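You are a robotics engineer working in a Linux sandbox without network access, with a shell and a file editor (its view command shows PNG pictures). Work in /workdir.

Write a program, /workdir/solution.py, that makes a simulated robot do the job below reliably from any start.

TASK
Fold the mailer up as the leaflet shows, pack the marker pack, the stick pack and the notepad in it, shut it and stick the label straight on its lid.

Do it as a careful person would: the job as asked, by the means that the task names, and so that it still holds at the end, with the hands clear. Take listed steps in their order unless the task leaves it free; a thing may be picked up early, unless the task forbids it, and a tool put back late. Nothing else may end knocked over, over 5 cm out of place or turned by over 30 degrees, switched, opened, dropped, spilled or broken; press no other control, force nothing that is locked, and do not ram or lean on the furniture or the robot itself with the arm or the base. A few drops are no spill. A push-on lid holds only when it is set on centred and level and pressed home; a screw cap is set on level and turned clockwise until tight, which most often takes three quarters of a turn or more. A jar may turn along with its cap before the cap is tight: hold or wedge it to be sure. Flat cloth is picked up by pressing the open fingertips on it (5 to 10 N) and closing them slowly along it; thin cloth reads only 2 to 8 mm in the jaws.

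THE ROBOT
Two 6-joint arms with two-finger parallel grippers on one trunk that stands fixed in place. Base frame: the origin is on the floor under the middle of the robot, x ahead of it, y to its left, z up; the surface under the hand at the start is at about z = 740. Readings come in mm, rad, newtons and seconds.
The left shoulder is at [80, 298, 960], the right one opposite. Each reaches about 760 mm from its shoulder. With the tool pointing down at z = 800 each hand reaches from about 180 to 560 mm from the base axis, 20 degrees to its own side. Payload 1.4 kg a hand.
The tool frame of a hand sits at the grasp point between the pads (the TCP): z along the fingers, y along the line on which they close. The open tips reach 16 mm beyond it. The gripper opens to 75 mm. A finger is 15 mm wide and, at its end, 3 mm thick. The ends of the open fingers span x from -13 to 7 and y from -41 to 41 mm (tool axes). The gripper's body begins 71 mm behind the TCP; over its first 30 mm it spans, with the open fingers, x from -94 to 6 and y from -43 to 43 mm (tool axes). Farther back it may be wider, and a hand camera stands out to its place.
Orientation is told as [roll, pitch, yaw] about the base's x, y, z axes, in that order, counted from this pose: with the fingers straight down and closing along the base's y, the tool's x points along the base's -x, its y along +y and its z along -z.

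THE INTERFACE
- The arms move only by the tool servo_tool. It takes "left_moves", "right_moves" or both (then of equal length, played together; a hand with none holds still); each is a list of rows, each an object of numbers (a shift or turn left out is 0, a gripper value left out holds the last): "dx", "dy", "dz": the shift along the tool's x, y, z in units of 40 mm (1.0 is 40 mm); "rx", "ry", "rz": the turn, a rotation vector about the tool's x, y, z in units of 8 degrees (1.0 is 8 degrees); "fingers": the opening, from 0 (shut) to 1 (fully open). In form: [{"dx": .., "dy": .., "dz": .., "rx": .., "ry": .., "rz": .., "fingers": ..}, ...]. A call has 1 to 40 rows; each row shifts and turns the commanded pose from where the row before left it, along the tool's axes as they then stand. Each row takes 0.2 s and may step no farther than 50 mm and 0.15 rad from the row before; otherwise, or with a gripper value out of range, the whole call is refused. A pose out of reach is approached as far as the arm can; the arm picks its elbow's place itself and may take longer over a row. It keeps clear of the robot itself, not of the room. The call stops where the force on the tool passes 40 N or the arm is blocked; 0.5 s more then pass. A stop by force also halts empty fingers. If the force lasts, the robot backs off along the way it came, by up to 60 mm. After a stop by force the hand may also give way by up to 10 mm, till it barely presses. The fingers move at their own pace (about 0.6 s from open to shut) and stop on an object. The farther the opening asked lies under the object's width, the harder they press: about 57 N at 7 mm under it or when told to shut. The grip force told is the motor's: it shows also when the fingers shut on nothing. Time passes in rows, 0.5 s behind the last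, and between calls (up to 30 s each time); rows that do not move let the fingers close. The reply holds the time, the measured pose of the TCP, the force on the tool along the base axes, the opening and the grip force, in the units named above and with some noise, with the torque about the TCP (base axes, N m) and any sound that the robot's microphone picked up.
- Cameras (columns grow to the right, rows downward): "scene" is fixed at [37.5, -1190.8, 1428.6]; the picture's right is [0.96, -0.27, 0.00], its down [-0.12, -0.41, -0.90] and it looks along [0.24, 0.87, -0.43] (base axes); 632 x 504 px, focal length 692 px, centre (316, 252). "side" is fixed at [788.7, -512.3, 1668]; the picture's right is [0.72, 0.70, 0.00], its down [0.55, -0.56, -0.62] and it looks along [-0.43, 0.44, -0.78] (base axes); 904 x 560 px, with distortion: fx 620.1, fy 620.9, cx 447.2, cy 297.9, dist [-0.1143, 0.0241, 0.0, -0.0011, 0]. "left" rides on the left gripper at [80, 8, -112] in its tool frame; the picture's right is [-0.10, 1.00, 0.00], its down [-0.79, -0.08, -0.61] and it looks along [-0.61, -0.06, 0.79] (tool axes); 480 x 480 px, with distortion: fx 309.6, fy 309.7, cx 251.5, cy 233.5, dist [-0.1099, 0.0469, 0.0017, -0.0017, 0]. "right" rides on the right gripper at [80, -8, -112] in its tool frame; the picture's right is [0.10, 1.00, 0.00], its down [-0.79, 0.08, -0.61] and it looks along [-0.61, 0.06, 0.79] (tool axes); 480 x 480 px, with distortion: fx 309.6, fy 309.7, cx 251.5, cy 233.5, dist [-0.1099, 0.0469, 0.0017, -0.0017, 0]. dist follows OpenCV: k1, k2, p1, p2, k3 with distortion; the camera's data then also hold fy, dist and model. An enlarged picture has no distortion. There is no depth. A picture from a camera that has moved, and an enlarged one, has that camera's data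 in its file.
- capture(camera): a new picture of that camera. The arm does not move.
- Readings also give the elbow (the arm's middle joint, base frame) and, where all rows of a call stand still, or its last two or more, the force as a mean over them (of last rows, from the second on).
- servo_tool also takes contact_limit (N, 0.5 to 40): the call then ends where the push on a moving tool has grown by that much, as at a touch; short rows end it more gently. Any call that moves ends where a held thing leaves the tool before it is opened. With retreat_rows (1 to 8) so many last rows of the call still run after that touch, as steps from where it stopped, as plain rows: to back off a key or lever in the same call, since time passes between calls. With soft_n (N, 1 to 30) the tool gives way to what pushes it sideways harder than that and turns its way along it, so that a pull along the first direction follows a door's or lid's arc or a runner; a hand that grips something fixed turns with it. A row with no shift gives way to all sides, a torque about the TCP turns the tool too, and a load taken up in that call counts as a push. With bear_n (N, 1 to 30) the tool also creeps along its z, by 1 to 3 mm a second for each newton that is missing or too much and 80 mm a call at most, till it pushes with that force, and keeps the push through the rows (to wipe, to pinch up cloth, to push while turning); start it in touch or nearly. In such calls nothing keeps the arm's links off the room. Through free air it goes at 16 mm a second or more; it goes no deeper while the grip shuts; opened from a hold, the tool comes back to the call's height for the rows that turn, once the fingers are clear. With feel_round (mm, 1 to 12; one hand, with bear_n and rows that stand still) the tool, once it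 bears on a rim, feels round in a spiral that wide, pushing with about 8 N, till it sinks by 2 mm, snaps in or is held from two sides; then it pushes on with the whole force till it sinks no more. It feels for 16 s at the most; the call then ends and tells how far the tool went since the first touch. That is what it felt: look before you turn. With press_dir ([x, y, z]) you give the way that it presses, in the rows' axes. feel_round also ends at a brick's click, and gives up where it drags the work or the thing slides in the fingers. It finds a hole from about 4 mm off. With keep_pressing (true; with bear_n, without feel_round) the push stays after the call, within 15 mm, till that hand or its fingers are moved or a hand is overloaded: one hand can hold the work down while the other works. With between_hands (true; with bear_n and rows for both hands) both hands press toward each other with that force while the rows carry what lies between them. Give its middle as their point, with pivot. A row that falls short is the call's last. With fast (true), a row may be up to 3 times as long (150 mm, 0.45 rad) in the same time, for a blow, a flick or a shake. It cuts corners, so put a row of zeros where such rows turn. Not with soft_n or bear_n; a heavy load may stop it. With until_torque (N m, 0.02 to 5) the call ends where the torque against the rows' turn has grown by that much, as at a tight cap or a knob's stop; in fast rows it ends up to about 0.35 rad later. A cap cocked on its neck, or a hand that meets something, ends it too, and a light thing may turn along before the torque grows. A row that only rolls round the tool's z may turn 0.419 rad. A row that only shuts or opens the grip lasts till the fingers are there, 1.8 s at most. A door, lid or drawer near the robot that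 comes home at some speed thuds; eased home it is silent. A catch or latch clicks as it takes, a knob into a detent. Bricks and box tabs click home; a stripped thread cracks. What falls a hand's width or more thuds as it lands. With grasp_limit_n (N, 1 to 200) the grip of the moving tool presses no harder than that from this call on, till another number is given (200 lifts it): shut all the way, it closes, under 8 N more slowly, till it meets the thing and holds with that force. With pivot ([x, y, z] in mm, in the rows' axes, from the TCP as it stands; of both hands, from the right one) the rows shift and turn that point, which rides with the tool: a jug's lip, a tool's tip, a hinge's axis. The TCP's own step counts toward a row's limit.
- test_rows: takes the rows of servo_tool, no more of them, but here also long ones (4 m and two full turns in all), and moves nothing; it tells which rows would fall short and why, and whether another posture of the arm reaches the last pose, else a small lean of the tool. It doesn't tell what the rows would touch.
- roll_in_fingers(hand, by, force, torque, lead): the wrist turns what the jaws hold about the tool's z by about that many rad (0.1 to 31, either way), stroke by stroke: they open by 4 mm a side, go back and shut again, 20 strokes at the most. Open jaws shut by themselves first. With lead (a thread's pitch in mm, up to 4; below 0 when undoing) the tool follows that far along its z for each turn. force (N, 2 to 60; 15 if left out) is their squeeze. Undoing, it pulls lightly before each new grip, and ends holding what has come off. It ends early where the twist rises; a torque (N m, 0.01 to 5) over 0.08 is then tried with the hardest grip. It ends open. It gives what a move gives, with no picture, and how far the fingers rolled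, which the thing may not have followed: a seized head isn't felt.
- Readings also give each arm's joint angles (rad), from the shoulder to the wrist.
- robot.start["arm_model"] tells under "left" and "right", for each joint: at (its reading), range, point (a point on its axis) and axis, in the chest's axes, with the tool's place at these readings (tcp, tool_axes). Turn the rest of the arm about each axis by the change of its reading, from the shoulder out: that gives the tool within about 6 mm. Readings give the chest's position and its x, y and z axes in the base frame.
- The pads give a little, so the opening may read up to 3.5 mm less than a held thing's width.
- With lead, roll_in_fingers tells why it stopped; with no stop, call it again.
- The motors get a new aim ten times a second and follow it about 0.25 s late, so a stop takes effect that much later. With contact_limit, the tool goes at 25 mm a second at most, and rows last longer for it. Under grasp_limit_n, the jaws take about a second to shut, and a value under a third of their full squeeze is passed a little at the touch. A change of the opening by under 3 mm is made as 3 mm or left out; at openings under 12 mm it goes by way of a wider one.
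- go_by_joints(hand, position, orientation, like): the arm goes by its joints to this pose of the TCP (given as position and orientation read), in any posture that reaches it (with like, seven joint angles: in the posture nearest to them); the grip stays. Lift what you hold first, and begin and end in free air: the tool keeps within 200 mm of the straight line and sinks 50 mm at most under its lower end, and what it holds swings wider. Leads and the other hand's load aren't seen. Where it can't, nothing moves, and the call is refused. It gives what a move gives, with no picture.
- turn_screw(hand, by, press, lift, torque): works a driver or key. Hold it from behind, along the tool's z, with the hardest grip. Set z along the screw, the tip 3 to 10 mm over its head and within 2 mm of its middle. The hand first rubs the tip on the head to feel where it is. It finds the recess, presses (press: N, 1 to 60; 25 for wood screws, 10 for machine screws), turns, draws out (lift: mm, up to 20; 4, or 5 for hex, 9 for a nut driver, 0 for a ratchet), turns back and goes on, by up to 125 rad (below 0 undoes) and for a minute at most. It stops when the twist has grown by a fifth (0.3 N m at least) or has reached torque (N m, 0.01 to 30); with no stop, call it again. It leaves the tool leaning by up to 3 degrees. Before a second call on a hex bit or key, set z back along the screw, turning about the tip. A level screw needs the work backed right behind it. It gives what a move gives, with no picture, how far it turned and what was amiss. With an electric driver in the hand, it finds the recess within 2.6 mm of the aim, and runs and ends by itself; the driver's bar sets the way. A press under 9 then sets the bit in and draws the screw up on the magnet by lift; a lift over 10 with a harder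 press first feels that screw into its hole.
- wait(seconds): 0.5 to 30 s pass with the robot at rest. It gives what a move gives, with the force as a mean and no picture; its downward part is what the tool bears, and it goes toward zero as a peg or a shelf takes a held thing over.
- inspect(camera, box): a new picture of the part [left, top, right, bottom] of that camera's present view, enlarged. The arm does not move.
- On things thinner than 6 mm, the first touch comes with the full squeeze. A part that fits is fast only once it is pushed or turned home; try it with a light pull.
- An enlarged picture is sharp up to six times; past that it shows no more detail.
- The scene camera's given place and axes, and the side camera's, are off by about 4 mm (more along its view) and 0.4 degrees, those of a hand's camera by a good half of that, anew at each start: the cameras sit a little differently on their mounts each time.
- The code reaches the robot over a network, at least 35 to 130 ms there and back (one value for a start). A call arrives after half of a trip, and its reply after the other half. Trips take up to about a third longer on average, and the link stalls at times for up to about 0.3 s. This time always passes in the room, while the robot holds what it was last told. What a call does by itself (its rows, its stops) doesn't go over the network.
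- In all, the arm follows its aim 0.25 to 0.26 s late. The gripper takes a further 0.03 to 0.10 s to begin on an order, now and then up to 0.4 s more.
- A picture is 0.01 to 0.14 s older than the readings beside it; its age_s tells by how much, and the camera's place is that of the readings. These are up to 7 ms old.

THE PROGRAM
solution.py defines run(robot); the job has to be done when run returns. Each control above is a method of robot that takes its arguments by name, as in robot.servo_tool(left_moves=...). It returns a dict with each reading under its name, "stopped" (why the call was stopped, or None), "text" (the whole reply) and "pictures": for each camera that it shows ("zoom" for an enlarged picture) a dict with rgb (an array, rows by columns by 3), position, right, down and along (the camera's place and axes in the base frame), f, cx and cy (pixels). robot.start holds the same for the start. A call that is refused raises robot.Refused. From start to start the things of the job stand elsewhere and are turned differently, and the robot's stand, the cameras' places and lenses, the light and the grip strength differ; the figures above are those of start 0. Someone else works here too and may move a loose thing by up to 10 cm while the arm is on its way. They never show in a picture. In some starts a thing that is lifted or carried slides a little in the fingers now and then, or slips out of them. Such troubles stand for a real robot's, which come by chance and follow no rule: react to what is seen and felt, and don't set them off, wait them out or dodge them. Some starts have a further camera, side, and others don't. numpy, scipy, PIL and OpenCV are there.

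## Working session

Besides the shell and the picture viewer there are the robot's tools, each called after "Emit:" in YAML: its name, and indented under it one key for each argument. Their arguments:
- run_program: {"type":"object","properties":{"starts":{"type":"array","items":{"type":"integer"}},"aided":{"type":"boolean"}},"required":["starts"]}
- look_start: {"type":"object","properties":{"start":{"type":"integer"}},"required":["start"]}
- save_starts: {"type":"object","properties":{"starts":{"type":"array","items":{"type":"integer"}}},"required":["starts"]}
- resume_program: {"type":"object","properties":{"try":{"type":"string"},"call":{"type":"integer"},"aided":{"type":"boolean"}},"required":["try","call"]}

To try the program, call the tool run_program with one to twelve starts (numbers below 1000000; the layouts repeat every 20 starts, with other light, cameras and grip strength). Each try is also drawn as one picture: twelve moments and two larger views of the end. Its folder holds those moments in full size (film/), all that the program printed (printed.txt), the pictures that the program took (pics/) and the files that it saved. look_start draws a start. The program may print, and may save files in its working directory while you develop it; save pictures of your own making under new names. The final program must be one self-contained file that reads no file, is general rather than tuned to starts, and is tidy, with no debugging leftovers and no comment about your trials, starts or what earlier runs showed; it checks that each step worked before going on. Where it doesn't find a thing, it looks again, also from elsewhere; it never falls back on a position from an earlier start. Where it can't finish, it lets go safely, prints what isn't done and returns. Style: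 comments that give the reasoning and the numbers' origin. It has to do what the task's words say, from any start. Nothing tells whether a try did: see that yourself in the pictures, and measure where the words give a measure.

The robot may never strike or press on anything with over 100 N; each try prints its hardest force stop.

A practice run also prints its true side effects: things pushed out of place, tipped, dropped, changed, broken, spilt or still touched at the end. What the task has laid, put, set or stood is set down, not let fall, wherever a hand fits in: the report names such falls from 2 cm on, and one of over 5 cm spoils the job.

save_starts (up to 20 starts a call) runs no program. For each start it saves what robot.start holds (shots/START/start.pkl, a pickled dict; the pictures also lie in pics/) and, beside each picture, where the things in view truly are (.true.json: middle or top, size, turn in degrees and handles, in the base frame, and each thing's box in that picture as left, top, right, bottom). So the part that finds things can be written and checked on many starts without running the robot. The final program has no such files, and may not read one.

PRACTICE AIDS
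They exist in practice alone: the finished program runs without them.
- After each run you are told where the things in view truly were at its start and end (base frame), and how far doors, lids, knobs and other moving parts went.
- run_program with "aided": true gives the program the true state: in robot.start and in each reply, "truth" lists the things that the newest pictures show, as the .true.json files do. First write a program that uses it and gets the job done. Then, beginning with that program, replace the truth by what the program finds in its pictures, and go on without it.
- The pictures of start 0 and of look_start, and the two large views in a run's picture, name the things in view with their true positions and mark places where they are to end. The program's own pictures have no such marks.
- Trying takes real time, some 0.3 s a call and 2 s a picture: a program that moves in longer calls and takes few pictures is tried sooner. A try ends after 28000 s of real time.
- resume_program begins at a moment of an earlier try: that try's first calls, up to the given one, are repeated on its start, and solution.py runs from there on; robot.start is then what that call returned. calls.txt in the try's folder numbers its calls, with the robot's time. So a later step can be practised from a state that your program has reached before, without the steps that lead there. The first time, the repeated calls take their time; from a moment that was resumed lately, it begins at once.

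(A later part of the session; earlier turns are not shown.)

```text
truly, at the start (base frame, mm): mailer middle [293.0, 50.0, 741.0], turned -97.0 degrees; marker pack middle [367.0, 360.0, 750.0], turned -5.0 degrees; mailer inside top [297.0, 50.0, 743.0], turned -97.0 degrees; stick pack middle [522.0, 384.0, 750.0], turned 75.0 degrees; notepad middle [349.0, 489.0, 749.0], turned 118.0 degrees; label middle [268.0, -364.0, 815.0], turned -70.0 degrees; mailer right outer wall middle [275.0, -85.0, 741.0], turned to 0.0 degrees (shut 90.0, open 0.0); mailer right wall top middle [271.0, -120.0, 741.0], turned to 0.0 degrees (shut 90.0, open 0.0); mailer right front ear middle [182.0, -65.0, 741.0], turned to -0.0 degrees (shut 90.0, open 0.0); mailer front wall middle [197.0, 63.0, 741.0], turned to 0.0 degrees (shut 90.0, open 0.0); mailer right back ear middle [371.0, -89.0, 741.0], turned to 0.0 degrees (shut 90.0, open 0.0); mailer back wall middle [389.0, 38.0, 741.0], turned to -0.0 degrees (shut 90.0, open 0.0); mailer right inner wall middle [266.0, -155.0, 741.0], turned to 0.0 degrees (shut 90.0, open 0.0); mailer left outer wall middle [310.0, 185.0, 741.0], turned to 0.0 degrees (shut 90.0, open 0.0); mailer right lid wing middle [469.0, -90.0, 741.0], turned to 0.0 degrees (shut 90.0, open 0.0); mailer lid middle [483.0, 26.0, 741.0], turned to -0.0 degrees (shut 90.0, open 0.0)
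truly, at the end (base frame, mm): mailer middle [434.0, 26.0, 741.0], turned -72.0 degrees; marker pack middle [466.0, 35.0, 753.0], turned -72.0 degrees; mailer inside top [437.0, 27.0, 743.0], turned -72.0 degrees; stick pack middle [413.0, 27.0, 753.0], turned 107.0 degrees; notepad middle [431.0, 24.0, 773.0], turned -73.0 degrees; label middle [440.0, 8.0, 806.0], turned -69.0 degrees; label feeder middle [306.0, -350.0, 777.0], turned -70.0 degrees; mailer left wall top middle [403.0, 121.0, 807.0], turned to 88.1 degrees (shut 90.0, open 0.0); mailer left outer wall middle [402.0, 124.0, 774.0], turned to 89.6 degrees (shut 90.0, open 0.0); mailer left front ear middle [369.0, 110.0, 773.0], turned to 89.6 degrees (shut 90.0, open 0.0); mailer left inner wall middle [404.0, 118.0, 775.0], turned to 91.3 degrees (shut 90.0, open 0.0); mailer left lid wing middle [407.0, 111.0, 780.0], turned to 95.5 degrees (shut 90.0, open 0.0); mailer left back ear middle [436.0, 132.0, 772.0], turned to 89.6 degrees (shut 90.0, open 0.0); mailer right front ear middle [430.0, -80.0, 773.0], turned to 89.6 degrees (shut 90.0, open 0.0); mailer right wall top middle [464.0, -70.0, 807.0], turned to 87.4 degrees (shut 90.0, open 0.0); mailer right outer wall middle [465.0, -73.0, 774.0], turned to 89.6 degrees (shut 90.0, open 0.0)
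truly, parts that move: mailer right outer wall turns from 90 (shut) to 0 (open) degrees: 0 at the start, 0 to 90.5 on the way, 89.6 at the end; mailer right wall top turns from 90 (shut) to 0 (open) degrees: 0 at the start, 0 to 88.8 on the way, 87.4 at the end; mailer right front ear turns from 90 (shut) to 0 (open) degrees: -0 at the start, -36 to 157.5 on the way, 89.6 at the end; mailer front wall turns from 90 (shut) to 0 (open) degrees: 0 at the start, 0 to 148.9 on the way, 89.4 at the end; mailer right back ear turns from 90 (shut) to 0 (open) degrees: 0 at the start, 0 to 157.3 on the way, 89.6 at the end; mailer back wall turns from 90 (shut) to 0 (open) degrees: -0 at the start, -0 to 91 on the way, 90.7 at the end; mailer right inner wall turns from 90 (shut) to 0 (open) degrees: 0 at the start, 0 to 128.8 on the way, 91.9 at the end; mailer left outer wall turns from 90 (shut) to 0 (open) degrees: 0 at the start, 0 to 90.5 on the way, 89.6 at the end

start 187: the program ran to its end; ended at 1934 s after 982 calls; force stops 0; side effects: none; picture: runs/124_start187/film.png
truly, at the start (base frame, mm): mailer middle [353.0, 88.0, 741.0], turned -124.0 degrees; marker pack middle [428.0, 473.0, 750.0], turned 82.0 degrees; mailer inside top [356.0, 85.0, 743.0], turned -124.0 degrees; stick pack middle [569.0, 283.0, 750.0], turned -34.0 degrees; notepad middle [240.0, 435.0, 749.0], turned 2.0 degrees; label middle [395.0, -347.0, 815.0], turned -77.0 degrees; mailer right outer wall middle [276.0, -25.0, 741.0], turned to 0.0 degrees (shut 90.0, open 0.0); mailer right wall top middle [256.0, -54.0, 741.0], turned to 0.0 degrees (shut 90.0, open 0.0); mailer right inner wall middle [236.0, -84.0, 741.0], turned to 0.0 degrees (shut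 90.0, open 0.0); mailer right back ear middle [359.0, -72.0, 741.0], turned to 0.0 degrees (shut 90.0, open 0.0); mailer right front ear middle [202.0, 35.0, 741.0], turned to -0.0 degrees (shut 90.0, open 0.0); mailer left front ear middle [347.0, 247.0, 741.0], turned to -0.0 degrees (shut 90.0, open 0.0); mailer back wall middle [433.0, 33.0, 741.0], turned to -0.0 degrees (shut 90.0, open 0.0); mailer front wall middle [273.0, 142.0, 741.0], turned to 0.0 degrees (shut 90.0, open 0.0); mailer right lid wing middle [447.0, -117.0, 741.0], turned to 0.0 degrees (shut 90.0, open 0.0); mailer left outer wall middle [430.0, 200.0, 741.0], turned to 0.0 degrees (shut 90.0, open 0.0)
truly, at the end (base frame, mm): mailer middle [447.0, 10.0, 741.0], turned -73.0 degrees; marker pack middle [477.0, 19.0, 753.0], turned -72.0 degrees; mailer inside top [451.0, 11.0, 743.0], turned -73.0 degrees; stick pack middle [427.0, 5.0, 753.0], turned -73.0 degrees; notepad middle [449.0, 14.0, 773.0], turned 109.0 degrees; label middle [454.0, -7.0, 806.0], turned -74.0 degrees; label feeder middle [434.0, -338.0, 777.0], turned -77.0 degrees; mailer left wall top middle [417.0, 106.0, 807.0], turned to 87.4 degrees (shut 90.0, open 0.0); mailer left front ear middle [383.0, 95.0, 773.0], turned to 89.6 degrees (shut 90.0, open 0.0); mailer left outer wall middle [416.0, 109.0, 774.0], turned to 89.6 degrees (shut 90.0, open 0.0); mailer left inner wall middle [418.0, 102.0, 775.0], turned to 91.9 degrees (shut 90.0, open 0.0); mailer left lid wing middle [421.0, 96.0, 780.0], turned to 94.0 degrees (shut 90.0, open 0.0); mailer left back ear middle [450.0, 116.0, 772.0], turned to 89.6 degrees (shut 90.0, open 0.0); mailer right wall top middle [477.0, -86.0, 807.0], turned to 87.9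 degrees (shut 90.0, open 0.0); mailer right outer wall middle [478.0, -89.0, 774.0], turned to 89.6 degrees (shut 90.0, open 0.0); mailer right inner wall middle [475.0, -82.0, 775.0], turned to 91.5 degrees (shut 90.0, open 0.0)
truly, parts that move: mailer right outer wall turns from 90 (shut) to 0 (open) degrees: 0 at the start, 0 to 90.5 on the way, 89.6 at the end; mailer right wall top turns from 90 (shut) to 0 (open) degrees: 0 at the start, -0.1 to 89.3 on the way, 87.9 at the end; mailer right inner wall turns from 90 (shut) to 0 (open) degrees: 0 at the start, 0 to 130.1 on the way, 91.5 at the end; mailer right back ear turns from 90 (shut) to 0 (open) degrees: 0 at the start, 0 to 157.7 on the way, 89.6 at the end; mailer right front ear turns from 90 (shut) to 0 (open) degrees: -0 at the start, -39.8 to 157.3 on the way, 89.6 at the end; mailer left front ear turns from 90 (shut) to 0 (open) degrees: -0 at the start, -39.8 to 158.6 on the way, 89.6 at the end; mailer back wall turns from 90 (shut) to 0 (open) degrees: -0 at the start, -0 to 90.9 on the way, 90.8 at the end; mailer front wall turns from 90 (shut) to 0 (open) degrees: 0 at the start, 0 to 149.8 on the way, 89.4 at the end

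start 188: the program ran to its end; ended at 2040 s after 1077 calls; force stops 0; side effects: none; picture: runs/124_start188/film.png
truly, at the start (base frame, mm): mailer middle [386.0, -13.0, 741.0], turned -112.0 degrees; marker pack middle [471.0, 487.0, 750.0], turned 167.0 degrees; mailer inside top [390.0, -14.0, 743.0], turned -112.0 degrees; stick pack middle [312.0, 372.0, 750.0], turned -93.0 degrees; notepad middle [303.0, 237.0, 749.0], turned -21.0 degrees; label middle [398.0, -379.0, 815.0], turned -84.0 degrees; label feeder middle [438.0, -375.0, 777.0], turned -84.0 degrees; mailer left front ear middle [347.0, 142.0, 741.0], turned to -0.0 degrees (shut 90.0, open 0.0); mailer left inner wall middle [465.0, 179.0, 741.0], turned to 0.0 degrees (shut 90.0, open 0.0); mailer right inner wall middle [308.0, -205.0, 741.0], turned to 0.0 degrees (shut 90.0, open 0.0); mailer left wall top middle [452.0, 146.0, 741.0], turned to 0.0 degrees (shut 90.0, open 0.0); mailer left outer wall middle [438.0, 113.0, 741.0], turned to 0.0 degrees (shut 90.0, open 0.0); mailer right wall top middle [321.0, -172.0, 741.0], turned to 0.0 degrees (shut 90.0, open 0.0); mailer front wall middle [297.0, 24.0, 741.0], turned to 0.0 degrees (shut 90.0, open 0.0); mailer right outer wall middle [335.0, -139.0, 741.0], turned to 0.0 degrees (shut 90.0, open 0.0); mailer right back ear middle [426.0, -168.0, 741.0], turned to 0.0 degrees (shut 90.0, open 0.0)
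truly, at the end (base frame, mm): mailer middle [445.0, 6.0, 741.0], turned -73.0 degrees; marker pack middle [478.0, 14.0, 753.0], turned 105.0 degrees; mailer inside top [449.0, 8.0, 743.0], turned -73.0 degrees; label middle [449.0, -11.0, 806.0], turned -73.0 degrees; label feeder middle [438.0, -375.0, 777.0], turned -84.0 degrees; mailer left wall top middle [415.0, 102.0, 806.0], turned to 92.6 degrees (shut 90.0, open 0.0); mailer left front ear middle [381.0, 91.0, 773.0], turned to 89.6 degrees (shut 90.0, open 0.0); mailer left outer wall middle [414.0, 105.0, 774.0], turned to 89.6 degrees (shut 90.0, open 0.0); mailer left inner wall middle [416.0, 98.0, 774.0], turned to 86.8 degrees (shut 90.0, open 0.0); mailer left lid wing middle [419.0, 93.0, 780.0], turned to 94.7 degrees (shut 90.0, open 0.0); mailer left back ear middle [449.0, 112.0, 772.0], turned to 89.6 degrees (shut 90.0, open 0.0); mailer right front ear middle [441.0, -100.0, 773.0], turned to 89.6 degrees (shut 90.0, open 0.0); mailer right wall top middle [475.0, -89.0, 807.0], turned to 88.0 degrees (shut 90.0, open 0.0); mailer right outer wall middle [476.0, -92.0, 774.0], turned to 89.6 degrees (shut 90.0, open 0.0); mailer right inner wall middle [474.0, -86.0, 775.0], turned to 91.4 degrees (shut 90.0, open 0.0); mailer right lid wing middle [472.0, -79.0, 780.0], turned to 94.8 degrees (shut 90.0, open 0.0)
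truly, parts that move: mailer left front ear turns from 90 (shut) to 0 (open) degrees: -0 at the start, -56.9 to 156.6 on the way, 89.6 at the end; mailer left inner wall turns from 90 (shut) to 0 (open) degrees: 0 at the start, 0 to 129 on the way, 86.8 at the end; mailer right inner wall turns from 90 (shut) to 0 (open) degrees: 0 at the start, 0 to 131 on the way, 91.4 at the end; mailer left wall top turns from 90 (shut) to 0 (open) degrees: 0 at the start, -0.2 to 93.7 on the way, 92.6 at the end; mailer left outer wall turns from 90 (shut) to 0 (open) degrees: 0 at the start, 0 to 90.5 on the way, 89.6 at the end; mailer right wall top turns from 90 (shut) to 0 (open) degrees: 0 at the start, -0.1 to 89.4 on the way, 88 at the end; mailer front wall turns from 90 (shut) to 0 (open) degrees: 0 at the start, 0 to 154.5 on the way, 89.4 at the end; mailer right outer wall turns from 90 (shut) to 0 (open) degrees: 0 at the start, 0 to 90.5 on the way, 89.6 at the end
```

```bash
cd /workdir && grep -E "STOP|!!|NOT FOUND|UNFIN|CRASH|LABEL" runs/124_*/log.txt | grep -v "label is\|left the tool" | cut -c6-200; for s in 169 181 182; do echo "== $s"; tail -5 runs/124_start$s/printed.txt | cut -c1-300; done
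```

```text
124_start169/log.txt:!! Broke off: the marker pack is hemmed in
124_start169/log.txt:!! Broke off: the marker pack is hemmed in
124_start169/log.txt:!! Broke off: the marker pack is hemmed in
124_start169/log.txt:UNFINISHED marker
124_start175/log.txt:LABEL (17,-3,66) turn 0.0 tilt 2 [804.0, 808.0] [398,13,-77] lid=91 flap=89 wing+=94 wing-=95
124_start177/log.txt:LABEL (19,-1,66) turn 3.0 tilt 2 [804.0, 808.0] [440,18,-72] lid=91 flap=88 wing+=95 wing-=95
124_start180/log.txt:LABEL (20,-1,66) turn 0.0 tilt 2 [804.0, 808.0] [443,-3,-73] lid=92 flap=88 wing+=95 wing-=94
124_start181/log.txt:UNFINISHED smooth
124_start182/log.txt:!! Broke off: could not shut the lid
124_start182/log.txt:LABEL (19,1,67) turn 1.0 tilt 2 [805.0, 808.0] [436,28,-78] lid=91 flap=89 wing+=88 wing-=88
124_start183/log.txt:LABEL (21,2,66) turn 0.0 tilt 2 [804.0, 808.0] [419,-4,-76] lid=91 flap=88 wing+=95 wing-=95
124_start184/log.txt:  #581 STOP: stopped in row 3 (left hand): the force on the tool passed its limit at 41 N (the readings are from 
124_start184/log.txt:LABEL (20,-2,66) turn -2.0 tilt 2 [804.0, 808.0] [429,3,-73] lid=91 flap=88 wing+=94 wing-=93
124_start185/log.txt:LABEL (19,0,66) turn 2.0 tilt 2 [804.0, 808.0] [442,72,-95] lid=91 flap=88 wing+=97 wing-=91
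124_start186/log.txt:LABEL (19,0,66) turn 3.0 tilt 2 [804.0, 808.0] [434,26,-72] lid=92 flap=88 wing+=95 wing-=96
124_start187/log.txt:LABEL (18,2,66) turn -1.0 tilt 2 [804.0, 808.0] [447,10,-73] lid=91 flap=88 wing+=94 wing-=94
124_start188/log.txt:LABEL (17,-1,66) turn 0.0 tilt 2 [804.0, 808.0] [445,6,-73] lid=92 flap=88 wing+=95 wing-=95
== 169
== 181
== 182
```

```bash
cd /workdir && cat lg.sh && cat src/k_main.py && cat src/g_pack.py
```

```text
#!/bin/bash
# lg.sh RUN START [from-regex] [to-regex]; collapses repeats. env W width, T lines
cd /workdir; d=runs/$(printf %03d $((10#$1)))_start$2
python3 - "$d" "${3:-.}" "${4:-NEVER}" <<'P' | cut -c1-${W:-170} | head -${T:-45}
import sys,re
L=open(sys.argv[1]+'/log.txt').read().split('\n'); on=False; seen={}
for l in L:
    on=on or re.search(sys.argv[2],l)
    if not on or l.startswith("  .") and not __import__("os").environ.get("V"): continue
    if l.startswith('=='): seen={}
    if l.startswith('  #') and ('SHORT' in l or 'STOP' in l or not VERB if (VERB:=bool(__import__('os').environ.get('V'))) or 1 else 0):
        k=re.sub(r'[-\d.]+','',l)[:24]; seen[k]=seen.get(k,0)+1
        if seen[k]>2 and not VERB: continue
    print(l.replace('the arm ','').replace('; the commanded pose is no','').replace('stopped in ','').replace('<attempt<achieve',''))
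    if re.search(sys.argv[3],l): break
P


# -------------------------------------------------------------- the whole job

def job(*team):
    """The steps in the leaflet's order. Each of them can be taken up again from where it broke off."""
    folder, packer, closer, shutter, labeller = (kind(*team) for kind in (Folder, Packer, Closer, Shutter, Labeller))
    step = functools.partial
    return {
        'find the things': team[2].survey,
        'lay the blank out': packer.lay_out,
        'raise the front wall': folder.front_wall,
        **{f'turn the {side} front ear in': step(folder.front_ear, sign) for sign, side in HAND.items()},
        **{f'turn the {side} back ear in': step(folder.back_ear, sign) for sign, side in HAND.items()},
        **{f'lift the {side} side flap': step(folder.side_flap, sign) for sign, side in HAND.items()},
        'raise the back wall and roll the side walls in': folder.walls,
        **{f'pack the {name}': step(packer.pack, name) for name in PACKS},
        **{f'fold the {side} wing': step(closer.wing, sign) for sign, side in HAND.items()},
        'shut the lid': lambda: shutter.tuck_in(labeller.needs(shutter.best_place)),
        'lay the label on the lid': labeller.stick,
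        'press the label down': labeller.smooth,
        'check the mailer': labeller.check}


def see_through(step, worker, tries=3):
    """Where a step breaks off, the hands let go, the mailer is measured anew, and the step is taken up again."""
    for failed in range(tries):
        try:
            if failed and worker.box:
                worker.look({name: angle for name, angle in worker.box.folds.items() if angle % 90})
            step()
            return True
        except Exception as why:        # whatever it is, the hands have to let go safely
            print('Broke off:', why)
            with contextlib.suppress(worker.rig.robot.Refused):
                worker.stand_clear()
    return False


def run(robot):
    rig = Rig(robot)
    room = Room(rig)
    team = rig, room, Eyes(rig, room)
    worker, steps = Worker(*team), job(*team)
    left = list(itertools.dropwhile(lambda name: see_through(steps[name], worker), steps))
    worker.stand_clear()
    print('Not done: ' + '; '.join(left) if left else 'The mailer is folded, packed, shut and labelled.')


# ------------------------------------------------------------------ the packs

# Each pack's place in the tray: y of its middle, height of its foot, and the tool's lean away from
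# the lid. The notepad lies on the other two and ends 20 mm under the lid.
STOWAGE = {'marker pack': (32, 3, 19), 'stick pack': (-21, 3, 3), 'notepad': (2, 24, 13)}
GRIP_DEPTH = 12        # of the fingertips under a pack's top


class HemmedIn(Unfinished):
    """A pack can be neither gripped nor nudged."""


class Packer(Mover):
    def grips(self, side, thing):
        """Aims that take a pack across its width, as far as the hand has room for them. The jaws open as
        wide as they can with their tips 8 mm from the neighbours."""
        tips = lambda gap: np.array([thing.at(x, y * gap / 2) for x in (-12, 0, 12) for y in (-1, 1)])
        gaps = [gap for gap in np.linspace(75, thing.size[1] + 16, 4)
                if all(own.flat_gap(tips(gap)).min() > 8 for own in self.room.things.values())]
        grips = [Aim(thing.at(0, 0, thing.size[2] - GRIP_DEPTH), thing.axes @ turn(Z, yaw) @ turn(Y, pitch) @ DOWN, gap)
                 for gap in gaps[:1] for pitch in (0, 20, -20, 35, -35) for yaw in (0, 180)]
        return [grip for grip in grips if self.room.clearance(side, [grip, grip.but(70 * Z)], [self.box], floor=5) > 5]

    def best_carry(self, side, name, places):
        """The grip and the place to let go with the most room, or None where no grip has any.
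        places(thing, grip) gives the choices for the latter."""
        room, thing = self.room, self.room.things[name]
        with room.without(name):
            plans = [[grip, place, place.but(90 * Z)] for grip in self.grips(side, thing)
                     for place in places(thing, grip)]
            plan, gap = room.best(side, plans, [self.box], enough=20) if plans else (None, -np.inf)
        return plan[:2] if gap > -8 else None     # the spheres are some 8 mm bigger than the hand

    def shift_for(self, side, thing):
        """The shortest shift over free table after which the jaws can get at a pack, even if it goes
        20 mm less far or 10 mm farther; None if there is none."""
        free = np.min([self.free_map(), self.apart_from(pose_of(self.box)[None]), self.room.green], axis=0)
        inward, now = unit(vec(400 - thing.x, -330 * SIGN[side] - thing.y, 0)), on_map(free, thing.rim).min()
        slid = lambda shift: thing.moved(dict(x=shift[0], y=shift[1]))
        for far, angle in itertools.product((50, 80, 110, 140), sorted(range(-180, 180, 20), key=abs)):
            way = turn(Z, angle) @ inward
            if (all(on_map(free, thing.rim + own * way).min() >= min(15, now - 5 + own / 5)
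                    for own in range(10, far + 11, 10))
                    and all(self.grips(side, slid(own * way)) for own in (far - 20, far + 10))):
                return far * way
        return None

    def nudge(self, side, name):
        """Slides a pack that the jaws cannot get at, with the fingertips on its top."""
        room, thing = self.room, self.room.things[name]
        with room.without(name):
            top, shift = thing.at(0, 0, thing.size[2]), self.shift_for(side, thing)
            if shift is None:
                raise HemmedIn(f'the {name} is hemmed in')
            (_, start, end), _ = self.fingertip(side, [[top + 50 * Z, top, top + shift]], push=-5 * Z,
                                                leans=(20, 38, 52))
        self.reach(side, start.but(35 * Z))
        floor = self.rig.touch(side, start.but(15 * Z), 28)
        if floor and floor.at[2] < top[2] + 15:
            self.rig.go(side, floor.but(push=-5 * Z), end.but(floor.at - start.at, push=-5 * Z + 2 * unit(shift)),
                        step=15)
            room.things[name] = thing.moved(dict(x=shift[0], y=shift[1]))
        self.rig.go(side, self.rig.arms[side].here().but(40 * Z, gap=0), step=15)

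    def apart_from(self, poses):
        """How far each cell is from the mailer at any of these poses."""
        mask = np.ones(MAP.shape[:2], np.uint8)
        for pose in poses:
            for hull in Mailer(*pose, self.box.folds).hulls():
                cv2.fillConvexPoly(mask, cv2.convexHull(np.int32((hull[:, 1::-1] - MAP[0, 0, 1::-1]) / CELL + 0.5)), 0)
        return CELL * ndimage.distance_transform_edt(mask)

    def over_pack(self, side, name, places):
        """Brings the hand over a pack, till that is seen to lie where the hand is about to go. Gives the
        grip and the place."""
        for _ in range(7):
            thing, plan = self.room.things[name], self.best_carry(side, name, places)
            if not plan:
                try:
                    self.nudge(side, name)
                finally:        # one that seems hemmed in may have been moved, or seen wrongly
                    self.eyes.find_pack(name, side)
                continue
            self.reach(side, plan[0].but(70 * Z))
            seen = self.eyes.find_pack(name, side, from_here=True)
            along, across, _ = thing.local(seen.at(0, 0))
            if plan[0].rot[2, 2] > -0.99 and abs(along) < 45:       # a leaning hand sees the pack's far end in glare
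                along, self.room.things[name] = 0, Block(*thing.at(0, across)[:2], seen.yaw, thing.size)
            if np.hypot(along, across) < 25 and abs(wrap(2 * (seen.yaw - thing.yaw))) < 30:
                plan = self.best_carry(side, name, places)
                if plan:
                    return plan
        raise Unfinished(f'could not get at the {name}')

    def hand_for(self, name):
        return 'left' if self.room.things[name].y > -60 else 'right'

    def carry(self, name, places):
        """Takes a pack and sets it down at one of the places. Tells whether it got there."""
        rig, room = self.rig, self.room
        side = self.hand_for(name)
        arm, (grip, place) = rig.arms[side], self.over_pack(side, name, places)
        self.reach(side, grip.but(35 * Z))
        thing = room.things.pop(name)
        _, width, height = thing.size
        # Far from the blank the hand's height is known to 10 mm only, so the tips feel for the table.
        floor = rig.touch(side, grip.but(4 * Z), 24)
        if floor and floor.at[2] > TABLE + height - 4:      # a finger stands on a pack
            rig.go(side, grip.but(70 * Z), step=20)
            room.things[name] = thing
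            return False
        taken = (floor or grip.but(-12 * Z)).but((height - GRIP_DEPTH - 2) * Z)
        rig.go(side, taken, step=10)
        rig.go(side, taken.but(gap=-10), grasp_limit_n=12)       # light cartons: no harder than this
        rig.wait(1)
        still_held = lambda: abs(arm.gap - width) < 6
        lattice = [thing.at(x, y, height / 2) for x in np.linspace(-1, 1, 7) * (thing.size[0] / 2 - 8)
                   for y in (10 - width / 2, width / 2 - 10)]
        arm.load = np.c_[(lattice - grip.tcp) @ grip.rot, np.full(14, 14)]
        shut = lambda aim, rise=0: aim.but(rise * Z, gap=-10)

        def bring(aim):
            """Tells whether the pack stands there; where the hand is stopped 2 cm too high, it rises again."""
            above = shut(aim, 90 if aim.box else 35)
            if not (room.travel(side, above, carrying=True, step=25) and still_held()):
                return False
            if rig.go(side, shut(aim, 16), step=15, carrying=True):
                rig.touch(side, shut(aim, 10), 20, 5)
            if arm.here().at[2] > aim.at[2] + 20 and still_held():
                rig.go(side, above, step=15, carrying=True)
                return False
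            return True

        lifted = still_held() and rig.go(side, shut(taken, 35), step=15, carrying=True)
        arrived = lifted and still_held() and bring(place)
        if not arrived and still_held():
            bring(taken)
        arm.load, room.things[name], aim = arm.load[:0], thing, arm.aim.but(gap=min(75, max(arm.gap, width) + 7))
        rig.go(side, aim, grasp_limit_n=200)
        rig.go(side, aim.but(-80 * aim.rot[:, 2]), step=20)
        return arrived

    def set_aside(self, name, apart):
        """Sets a pack down on free table, if it lies where the map `apart` is below 0."""
        room = self.room
        for _ in range(3):
            thing = room.things[name]
            if on_map(apart, thing.rim).min() >= 0:
                return
            with room.without(name):
                free = np.min([apart - 12, self.free_map() - 35, room.green - 10], axis=0)
            spots = [Block(x, y, yaw, thing.size) for x in range(230, 600, 20) for y in range(150, 620, 20)
                     for yaw in range(0, 180, 30)]
            spot = min(spots, key=lambda own: 10 * max(0, -on_map(free, own.rim).min())
                       + np.hypot(own.x - 380, own.y - 400) / 2
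                       + np.hypot(own.x - thing.x, own.y - thing.y) / 4 + abs(wrap(2 * (own.yaw - thing.yaw))) / 6)

            def places(thing, grip):
                return [Aim(spot.at(*thing.local(grip.at)), spot.axes @ turn(Z, yaw) @ thing.axes.T @ grip.rot,
                            grip.gap) for yaw in (0, 180)]

            if self.carry(name, places):
                room.things[name] = spot
            self.eyes.find_pack(name, self.hand_for(name))

    def lay_out(self):
        """Brings the blank to where it is folded, its lid pointing away from the robot. The packs are to
        keep off its way there, and farther off that place; it has to make do with those that cannot be moved."""
        with self.room.without(*PACKS):
            goal = self.place_for(tray_paths, most=120)
            poses = np.vstack([pose_of(self.box), self.route(goal)])
        way = poses[np.linalg.norm((poses - poses[0]) * (1, 1, 3), axis=1) > 10]
        for name in sorted(PACKS, key=lambda name: self.room.things[name].x):
            with contextlib.suppress(HemmedIn):
                self.set_aside(name, np.minimum(self.apart_from(np.vstack([way, poses[-1]])) - 15,
                                                self.apart_from(poses[-1:]) - 55))
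        self.look()
        self.drag_to(self.place_for(tray_paths, most=120))

    def clear_around(self, name):
        """Sets the neighbours of a pack aside, if it can be neither gripped nor nudged."""
        room, side, thing = self.room, self.hand_for(name), self.room.things[name]
        with room.without(name):
            if self.grips(side, thing) or self.shift_for(side, thing) is not None:
                return
            others = [other for other in PACKS if other in room.things]
        for other in others:
            with contextlib.suppress(HemmedIn):
                self.set_aside(other,
                               np.minimum(self.apart_from(pose_of(self.box)[None]) - 55, thing.flat_gap(MAP) - 130))

    def pack(self, name):
        y, z, lean = STOWAGE[name]

        def places(thing, grip):
            box, (_, width, height) = self.box, thing.size
            return [Aim(box.at(0, y, z + height - GRIP_DEPTH + abs(sin(lean)) * width / 2),
                        box.axes @ turn(X, lean) @ turn(Z, yaw) @ thing.axes.T @ grip.rot,
                        width + 7, box=box) for yaw in (0, 180)]

        def attempt(failed):
            self.clear_around(name)
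            carried = self.carry(name, places)
            self.look()
            if self.eyes.in_tray(name, z):
                del self.room.things[name]
            elif not self.eyes.seek_pack(name, 'left'):
                if not carried:
                    raise Unfinished(f'the {name} is out of sight')
                del self.room.things[name]      # it was let go in the tray and lies nowhere else

        self.achieve(f'pack the {name}', lambda: name not in self.room.things, attempt)
```

```bash
cd /workdir && T=70 ./lg.sh 124 169 "== marker"; echo; T=60 ./lg.sh 124 181 "== label"; echo; T=70 ./lg.sh 124 182 "== marker" "== w-"
```

```text
== label done, call 943, 2562s real, cpu 267, clock 1805
 #951 look4 [443,5,-72] e(-1,0)-0.4 sh0.92 wing+=94-4
!! Broke off: the label is not on the lid
 #967 look4 [443,5,-72] e(-1,0)-0.3 sh0.92 wing+=94-4
 #975 look4 [443,5,-72] e(-1,0)-0.4 sh0.92 wing+=94-4
!! Broke off: the label is not on the lid
 #991 look4 [443,5,-72] e(-1,0)-0.4 sh0.92 wing+=94-4
 #999 look4 [443,5,-72] e(-1,0)-0.4 sh0.92 wing+=94-4
!! Broke off: the label is not on the lid
UNFINISHED smooth


== marker done, call 564, 1464s real, cpu 168, clock 1121
 #567 stick pack seen (507,542,34) err (4,8,1) z10 t0
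 #600 look4 [383,25,-91] e(-3,2)+0.2 sh0.89 
 #604 stick pack in tray true (-4,-17,13) turn -2 tilt 0 seen (-3,-20) 0
== stick done, call 604, 1525s real, cpu 174, clock 1183
 #607 notepad seen (354,511,48) err (2,6,0) z9 t0
 #633 look4 [383,25,-91] e(-2,2)+0.2 sh0.89 
 #637 notepad in tray true (-11,3,43) turn -2 tilt 16 seen (-12,5) 5
== notepad done, call 637, 1575s real, cpu 179, clock 1238
 #650 look3 [389,25,-91] e(-1,1)-0.3 sh0.86 lid=-0-1
 #664 look3 [389,25,-91] e(-2,1)-0.4 sh0.89 wing-=59+1 lid=-1+0
 #683 look4 [390,25,-92] e(-2,0)+0.4 sh0.84 wing-=93+3 lid=-1+0
== w- done, call 683, 1799s real, cpu 189, clock 1331
```

```bash
cd /workdir && cat src/dev.py && cat vis.py
```

```text
import pickle, os, sys, time, io, traceback
np.set_printoptions(precision=1, suppress=True, linewidth=200)
LOG = open('log.txt', 'w') if not globals().get('OFFLINE') else sys.stdout
def log(*a): print(*a, file=LOG); LOG.flush()
def I(v): return '(' + ','.join(str(int(round(x))) for x in v) + ')'
TRUE = {'front wall': 'front', 'back wall': 'back', 'lid': 'lid', 'tuck flap': 'flap'}
for w, m in (('left', '-'), ('right', '+')):
    TRUE.update({f'{w} front ear': 'front ear' + m, f'{w} back ear': 'back ear' + m, f'{w} outer wall': 'outer' + m,
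                 f'{w} wall top': 'top' + m, f'{w} inner wall': 'inner' + m, f'{w} lid wing': 'wing' + m})
class Spy:
    """wraps the robot: counts calls, follows the truth"""
    def __init__(s, robot):
        s.robot = robot; s.n = 0; s.start = robot.start; s.box = Mailer(0, 0, 0); s.Refused = robot.Refused; s.tilt = 0; s.things = {}
        s.note(robot.start)
    def note(s, r):
        for t in r.get('truth') or []:
            n = t['name']; s.things[n] = t
            if n == 'mailer': s.box.x, s.box.y, s.box.yaw, s.tilt = *t['centre'][:2], t['yaw'], t['tilt']
            elif 'now' in t: s.box.folds[TRUE.get(n[7:], n[7:])] = t['now']
    def state(s, b=None):
        b = b or s.box
        return f"[{b.x:.0f},{b.y:.0f},{b.yaw:.0f}{' t%d' % s.tilt if s.tilt and b is s.box else ''}] " + ' '.join(f"{k.replace(' ear', 'E')}={v:.0f}" for k, v in b.folds.items() if abs(v) > 1 and (abs(v - 90) > 4 or k in ('lid', 'flap', 'wing+', 'wing-') or b.folds['inner+'] + b.folds['inner-'] < 120))
    def __getattr__(s, name):
        if name.startswith('__'): raise AttributeError(name)
        def call(**kw):
            r = getattr(s.robot, name)(**kw); s.n += 1; s.note(r); return r
        return call
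class Enough(BaseException): pass
class DevRig(Rig):
    verbose = False; prev = {}
    def changes(s):
        b = s.robot.box; now = {'at': (round(b.x), round(b.y), round(b.yaw), s.robot.tilt), **{k: round(v) for k, v in b.folds.items()}}
        t = s.robot.things.get('label')
        if t: now['L'] = I((*t['centre'], t['yaw'], t['tilt'], *t['foot_top_z']))
        out = ' '.join(f"{k.replace(' ear', 'E')}={v}".replace(', ', ',') for k, v in now.items() if s.prev.get(k, 0) != v); s.prev = now
        return out
    def move(s, paths, *a_, **kw):
        last = {side: ([path] if isinstance(path, Aim) else path)[-1] for side, path in paths.items()}
        miss = max(s.arms[side].joints_for(a)[1] for side, a in last.items())
        ok = super().move(paths, *a_, **kw); b = s.room.box or s.robot.box; r = s.reply
        if s.verbose or not ok or miss > 1 or 'leant' in r['text']:
            g = arms_gap(*[a.sweep() for a in s.arms.values()]); here = {side: s.arms[side].here(a.finger).at for side, a in last.items()}
            txt = ' '.join(f"{side[0]}{I(b.local(here[side]))} e{I((here[side] - a.at) @ b.axes)} F{I(s.arms[side].force @ b.axes)} o{s.arms[side].gap:.0f}" for side, a in last.items())
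            log(f"  {'.' if ok and miss <= 1 and 'leant' not in r['text'] and g > -8 else ''}#{s.robot.n} {sys._getframe(1).f_code.co_name if sys._getframe(1).f_code.co_name != 'go' else sys._getframe(2).f_code.co_name}", txt, f'HANDS{g:.0f}' if g < 0 else '', f'IK{miss:.0f}' if miss > 1 else '', s.words()[:90], '>', s.changes())
        return ok
    limit = 1e9
    def take(s, r):
        if s.robot.n > s.limit: raise Enough
        if r.get('stopped'): log(f'  #{s.robot.n} STOP:', str(r['stopped'])[:100])
        for l in r['text'].split('\n'):
            if 'out of reach' in l: log(f'  #{s.robot.n} SHORT', l.replace('out of reach, approached as far as the arm can', '')[:130], '<'.join(f.name for f in traceback.extract_stack()[-7:-2][::-1] if f.name not in ('move', 'go')), {k[0]: I(np.degrees(a.chain.solve(*a.chain.pose(vec(*r[k + '_joint angles'])[MOVING]), vec(*r[k + '_joint angles'])[MOVING])[0])) for k, a in s.arms.items()})
        return super().take(r)
    def touch(s, side, aim, *a, **kw):
        v, s.verbose = s.verbose, False; out = super().touch(side, aim, *a, **kw); s.verbose = v
        log(f'  .#{s.robot.n} touch', side, None if out is None else round(out.at[2] - TABLE, 1))
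        return out
    def words(s): return ' | '.join(l[:110] for l in s.reply['text'].split('\n') if not l.startswith(('left_', 'right_', 'chest', 'clock', 'left joints', 'right joints', 'stops so far', 'stopped')))
REC = []
_locate, _find_in_tray = locate, find_in_tray
class DevEyes(Eyes):
    tag = ''
    def take(s, name, *a, **k):
        v = super().take(name, *a, **k); spy = s.rig.robot
        v.name, v.tag, v.n, v.truth, v.things, v.tilt = name, s.tag, spy.n, spy.box.but({}), dict(spy.things), spy.tilt; REC.append(v)
        return v
    def locate(s, boxes, loose, views):
        spy = s.rig.robot; t = spy.box.but({}); t0 = time.process_time()
        b, share = _locate(boxes, loose, views)
        LOOKS.append(dict(tag=s.tag, n=spy.n, box=boxes[0], boxes=boxes, expected={k: boxes[0].folds[k] for k in loose}, views=views, truth=t, tilt=spy.tilt, got=b))
        e = t.local(b.at(0, 0)); bad = [k for k in PANELS if abs(b.folds[k] - t.folds[k]) > 4 and k not in loose]
        log(f" #{spy.n} look{len(views)} [{t.x:.0f},{t.y:.0f},{t.yaw:.0f}{' t%d' % spy.tilt if spy.tilt else ''}] e{I(e[:2])}{wrap(b.yaw - t.yaw):+.1f} sh{share:.2f} " + ' '.join(f"{k.replace(' ear', 'E')}={t.folds[k]:.0f}{b.folds[k] - t.folds[k]:+.0f}" for k in [*loose, *bad]))
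        return b, share
    def track(s, *a):
        try: super().track(*a)
        finally: slim()
    def see_in_tray(s, view, name, lift):
        t = s.rig.robot.things.get(name); b = s.rig.robot.box; view.tag = 'tray ' + name; view.box = s.room.box; f = _find_in_tray(s.room.box, view, name, lift)
        log(f" #{s.rig.robot.n} {name} in tray", t and f"true {I(b.local(vec(*t['centre'])))} turn {wrap(2 * (t['yaw'] - b.yaw)) / 2:.0f} tilt {t['tilt']}", 'seen', f and f"{I(s.room.box.local(f.at(0, 0))[:2])} {f.yaw - s.room.box.yaw:.0f}")
        return f
    def seek_pack(s, name, *a, **k):
        f = super().seek_pack(name, *a, **k); t = s.rig.robot.things.get(name)
        if not f: log(f' #{s.rig.robot.n} {name} NOT FOUND')
        elif t: log(f" #{s.rig.robot.n} {name} seen {I((f.x, f.y, f.yaw))} err {I((f.x - t['centre'][0], f.y - t['centre'][1], wrap(2 * (f.yaw - t['yaw'])) / 2))} z{t['centre'][2] - 740:.0f} t{t['tilt']}")
        return f
LOOKS = []
def slim():
    for v in REC:
        if isinstance(v.rgb, np.ndarray):
            vars(v).pop('layers', None); v.maps = {}; v.rgb, v.hidden = Png(v.rgb), Png(v.hidden)
def finish(rig, room, eyes):
    Worker(rig, room, eyes).stand_clear()
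    for n in eyes.fixed: eyes.take(n, room.box.at(0, 0, 60), 170)
    spy = rig.robot; t = spy.things['label']; log('LABEL', I(spy.box.local(vec(*t['centre']))), 'turn', wrap(t['yaw'] - spy.box.yaw), 'tilt', t['tilt'], t['foot_top_z'], spy.state())
STEPS = 'survey lay front fe- fe+ be- be+ sf- sf+ walls marker stick notepad w- w+ shut label smooth check end'.split()
def after(name, last=None): return STEPS[STEPS.index(name) + 1:last and STEPS.index(last) + 1]
def drive(robot, steps, source=None):
    t0 = time.time(); spy = Spy(robot)
    if source:
        rig, room, eyes, old = fetch(source, robot); rig.robot = spy; vars(spy).update(n=old.n, box=old.box, things=old.things); spy.note(robot.start)
        if not hasattr(room, 'tabs'): room.tabs = {s: 2 * (room.box.folds[named('top', s)] > 70) for s in HAND}
    else:
        rig = DevRig(spy); room = rig.room = Room(rig); eyes = DevEyes(rig, room)
    globals().update(locate=eyes.locate, find_in_tray=lambda box, *a: eyes.see_in_tray(*a))
    rig.verbose = True; globals()['print'] = lambda *a, _p=__builtins__['print'] if isinstance(__builtins__, dict) else __builtins__.print, **k: _p(*a, **k) if k else log('!!', *a, *[traceback.format_exc()[-700:] for e in a if isinstance(e, Exception) and not isinstance(e, Unfinished)])
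    fns = dict(zip(STEPS, [*job(rig, room, eyes).values(), lambda: finish(rig, room, eyes)])); worker = Worker(rig, room, eyes)
    try:
        for name in steps:
            eyes.tag = name if isinstance(name, str) else 'x'
            if not see_through(fns[name] if isinstance(name, str) else lambda: name(rig, room, eyes), worker): log('UNFINISHED', name); break
            log(f'== {eyes.tag} done, call {spy.n}, {time.time() - t0:.0f}s real, cpu {time.process_time():.0f}, clock {rig.reply["clock"]:.0f}')
            slim(); store('cp_' + eyes.tag, (rig, room, eyes, spy), robot)
    except Enough: log('ENOUGH')
    except Exception:
        log('CRASH', traceback.format_exc()[-900:])
    finally:
        store('looks', LOOKS, robot); store('rec', [v for v in REC if v.tag != 'survey' and not any(v in l['views'] for l in LOOKS)], robot)
View.__getstate__ = lambda s: {**{k: v for k, v in vars(s).items() if k not in ('layers', 'card_map')}, 'maps': {}}
class Png:
    def __init__(s, a): s.data = cv2.imencode('.png', a)[1].tobytes()
    def __reduce__(s): return Decode, (s.data,)
class Saver(pickle.Pickler):
    def persistent_id(s, o):
        if isinstance(o, type) and globals().get(o.__name__) is o: return o.__name__
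        if o is s.robot or o is getattr(s.robot, 'Refused', s): return '@robot' if o is s.robot else '@refused'
    def reducer_override(s, o):
        if isinstance(o, np.ndarray) and o.dtype == np.uint8 and o.size > 1e5: return Decode, (Png(o).data,)
        return NotImplemented
class Decode:
    def __new__(cls, data): return cv2.imdecode(np.frombuffer(data, np.uint8), -1)
class Loader(pickle.Unpickler):
    def persistent_load(s, n): return s.robot if n == '@robot' else getattr(s.robot, 'Refused', None) if n == '@refused' else globals()[n]
def store(name, obj, robot):
    with open(name + '.pkl', 'wb') as f: p = Saver(f); p.robot = robot; p.dump(obj)
def fetch(path, robot=NotImplemented):
    u = Loader(open('/workdir/runs/' + path + '.pkl', 'rb')); u.robot = robot; return u.load()
import glob,types
OFFLINE=True
for f in sorted(glob.glob('/workdir/src/[a-c]_*.py'))+['/workdir/src/d_eye.py','/workdir/src/d_find.py']+sorted(glob.glob('/workdir/src/[e-k]_*.py'))+['/workdir/src/dev.py']: exec(compile(open(f).read(),f,'exec'))
def bgr(v,size=480):
    im=v.rgb[:,:,::-1].copy(); im[v.hidden>0,0]=np.minimum(255,im[v.hidden>0,0].astype(int)+60)
    k=size/im.shape[1]; return cv2.resize(im,None,fx=k,fy=k,interpolation=cv2.INTER_AREA if k<1 else cv2.INTER_CUBIC),k
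def dots(im,k,pix,col,r=14):
    for p in pix: cv2.circle(im,tuple(int(x*16) for x in (p+.5)*k-.5),r,col,-1,cv2.LINE_AA,4)
def draw(v,thing=None,reach=3,size=480,text=''):
    im,k=bgr(v,size)
    if thing is not None:
        s=Solid(thing); i,l,w,f=v.match(s,reach)[:4]; pix=v.project(s.place(i,l))
        dots(im,k,pix[np.isnan(f)],(0,0,255)); dots(im,k,pix[abs(f)<1.5],(255,255,255)); dots(im,k,pix[abs(f)>=1.5],(255,0,255))
    out=np.zeros((size,size,3),np.uint8); out[:min(size,im.shape[0])]=im[:size]; cv2.putText(out,text,(3,14),0,.5,(0,255,255),1); return out
def sheet(ims,cols,name='v/a.png'):
    ims=ims+[ims[0]*0]*(-len(ims)%cols); cv2.imwrite('/workdir/'+name,np.vstack([np.hstack(ims[i:i+cols]) for i in range(0,len(ims),cols)]))
def runs(n): return sorted([d.split('/')[-1] for d in glob.glob(f'/workdir/runs/{n:03d}_*')],key=lambda d:int(d.split('start')[1]))
```

```bash
cd /workdir && grep -v "^  \." runs/124_start169/log.txt | cut -c1-170 | sed -n '1,14p'; echo ...; grep -v "^  \." runs/124_start169/log.txt | cut -c1-170 | sed -n '/== walls/,$p' | head -40; echo; echo 182; grep -v "^  \." runs/124_start182/log.txt | cut -c1-170 | sed -n '/== walls/,/== marker/p' | head -40
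```

```text
== survey done, call 110, 216s real, cpu 31, clock 183
 #113 stick pack seen (338,257,74) err (3,-1,0) z10 t0
 #138 stick pack seen (374,392,57) err (-4,0,-3) z10 t0
 #141 notepad seen (608,154,140) err (2,-2,0) z9 t0
 #165 notepad seen (495,400,116) err (0,0,-3) z9 t0
 #173 look4 [457,-36,125] e(-1,1)-0.1 sh0.89 
 #190 look4 [449,-1,174] e(0,1)-0.1 sh0.93 
 #207 look4 [413,19,-142] e(2,1)+0.4 sh0.93 
 #224 look4 [385,14,-91] e(1,-1)+0.3 sh0.93 
 #241 look4 [394,16,-97] e(2,-1)+0.3 sh0.93 
== lay done, call 241, 444s real, cpu 54, clock 380
 #266 look3 [395,18,-97] e(2,0)-0.3 sh0.92 front=11+0
 #282 look4 [395,18,-97] e(2,0)-0.4 sh0.93 front=89+0 frontE-=-20+0 frontE+=-20-0
== front done, call 282, 549s real, cpu 65, clock 464
...
== walls done, call 597, 1465s real, cpu 173, clock 1126
 #600 marker pack seen (603,296,132) err (-4,-1,0) z10 t0
 #628 look4 [416,7,-97] e(2,1)+0.2 sh0.88 inner-=86+4
  #630 travel l(30,66,198) e(30,69,-6) F(-2,-3,5) o47  IK98  > at=(417,6,-97,7)
 #632 marker pack in tray true (9,36,16) turn 0 tilt 7 seen None
 #668 marker pack seen (477,-413,106) err (27,-406,23) z13 t0
 #703 marker pack seen (476,-412,106) err (26,-405,23) z13 t0
!! Broke off: the marker pack is hemmed in
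 #711 look4 [416,7,-97] e(2,1)+0.2 sh0.88 lid=-1-1 inner-=86+4
 #746 marker pack seen (476,-413,105) err (26,-406,22) z13 t0
!! Broke off: the marker pack is hemmed in
 #754 look4 [416,7,-97] e(2,1)+0.2 sh0.87 lid=-1-1 inner-=86+4
 #789 marker pack seen (478,-414,106) err (28,-407,23) z13 t0
!! Broke off: the marker pack is hemmed in
UNFINISHED marker

182
== walls done, call 522, 1399s real, cpu 163, clock 1054
 #526 marker pack seen (548,378,174) err (-1,5,-2) z10 t0
 #560 look4 [388,25,-92] e(-2,2)-0.1 sh0.89 inner-=86+4
 #564 marker pack in tray true (58,19,53) turn -13 tilt 35 seen (65,28) 0
== marker done, call 564, 1464s real, cpu 168, clock 1121
```

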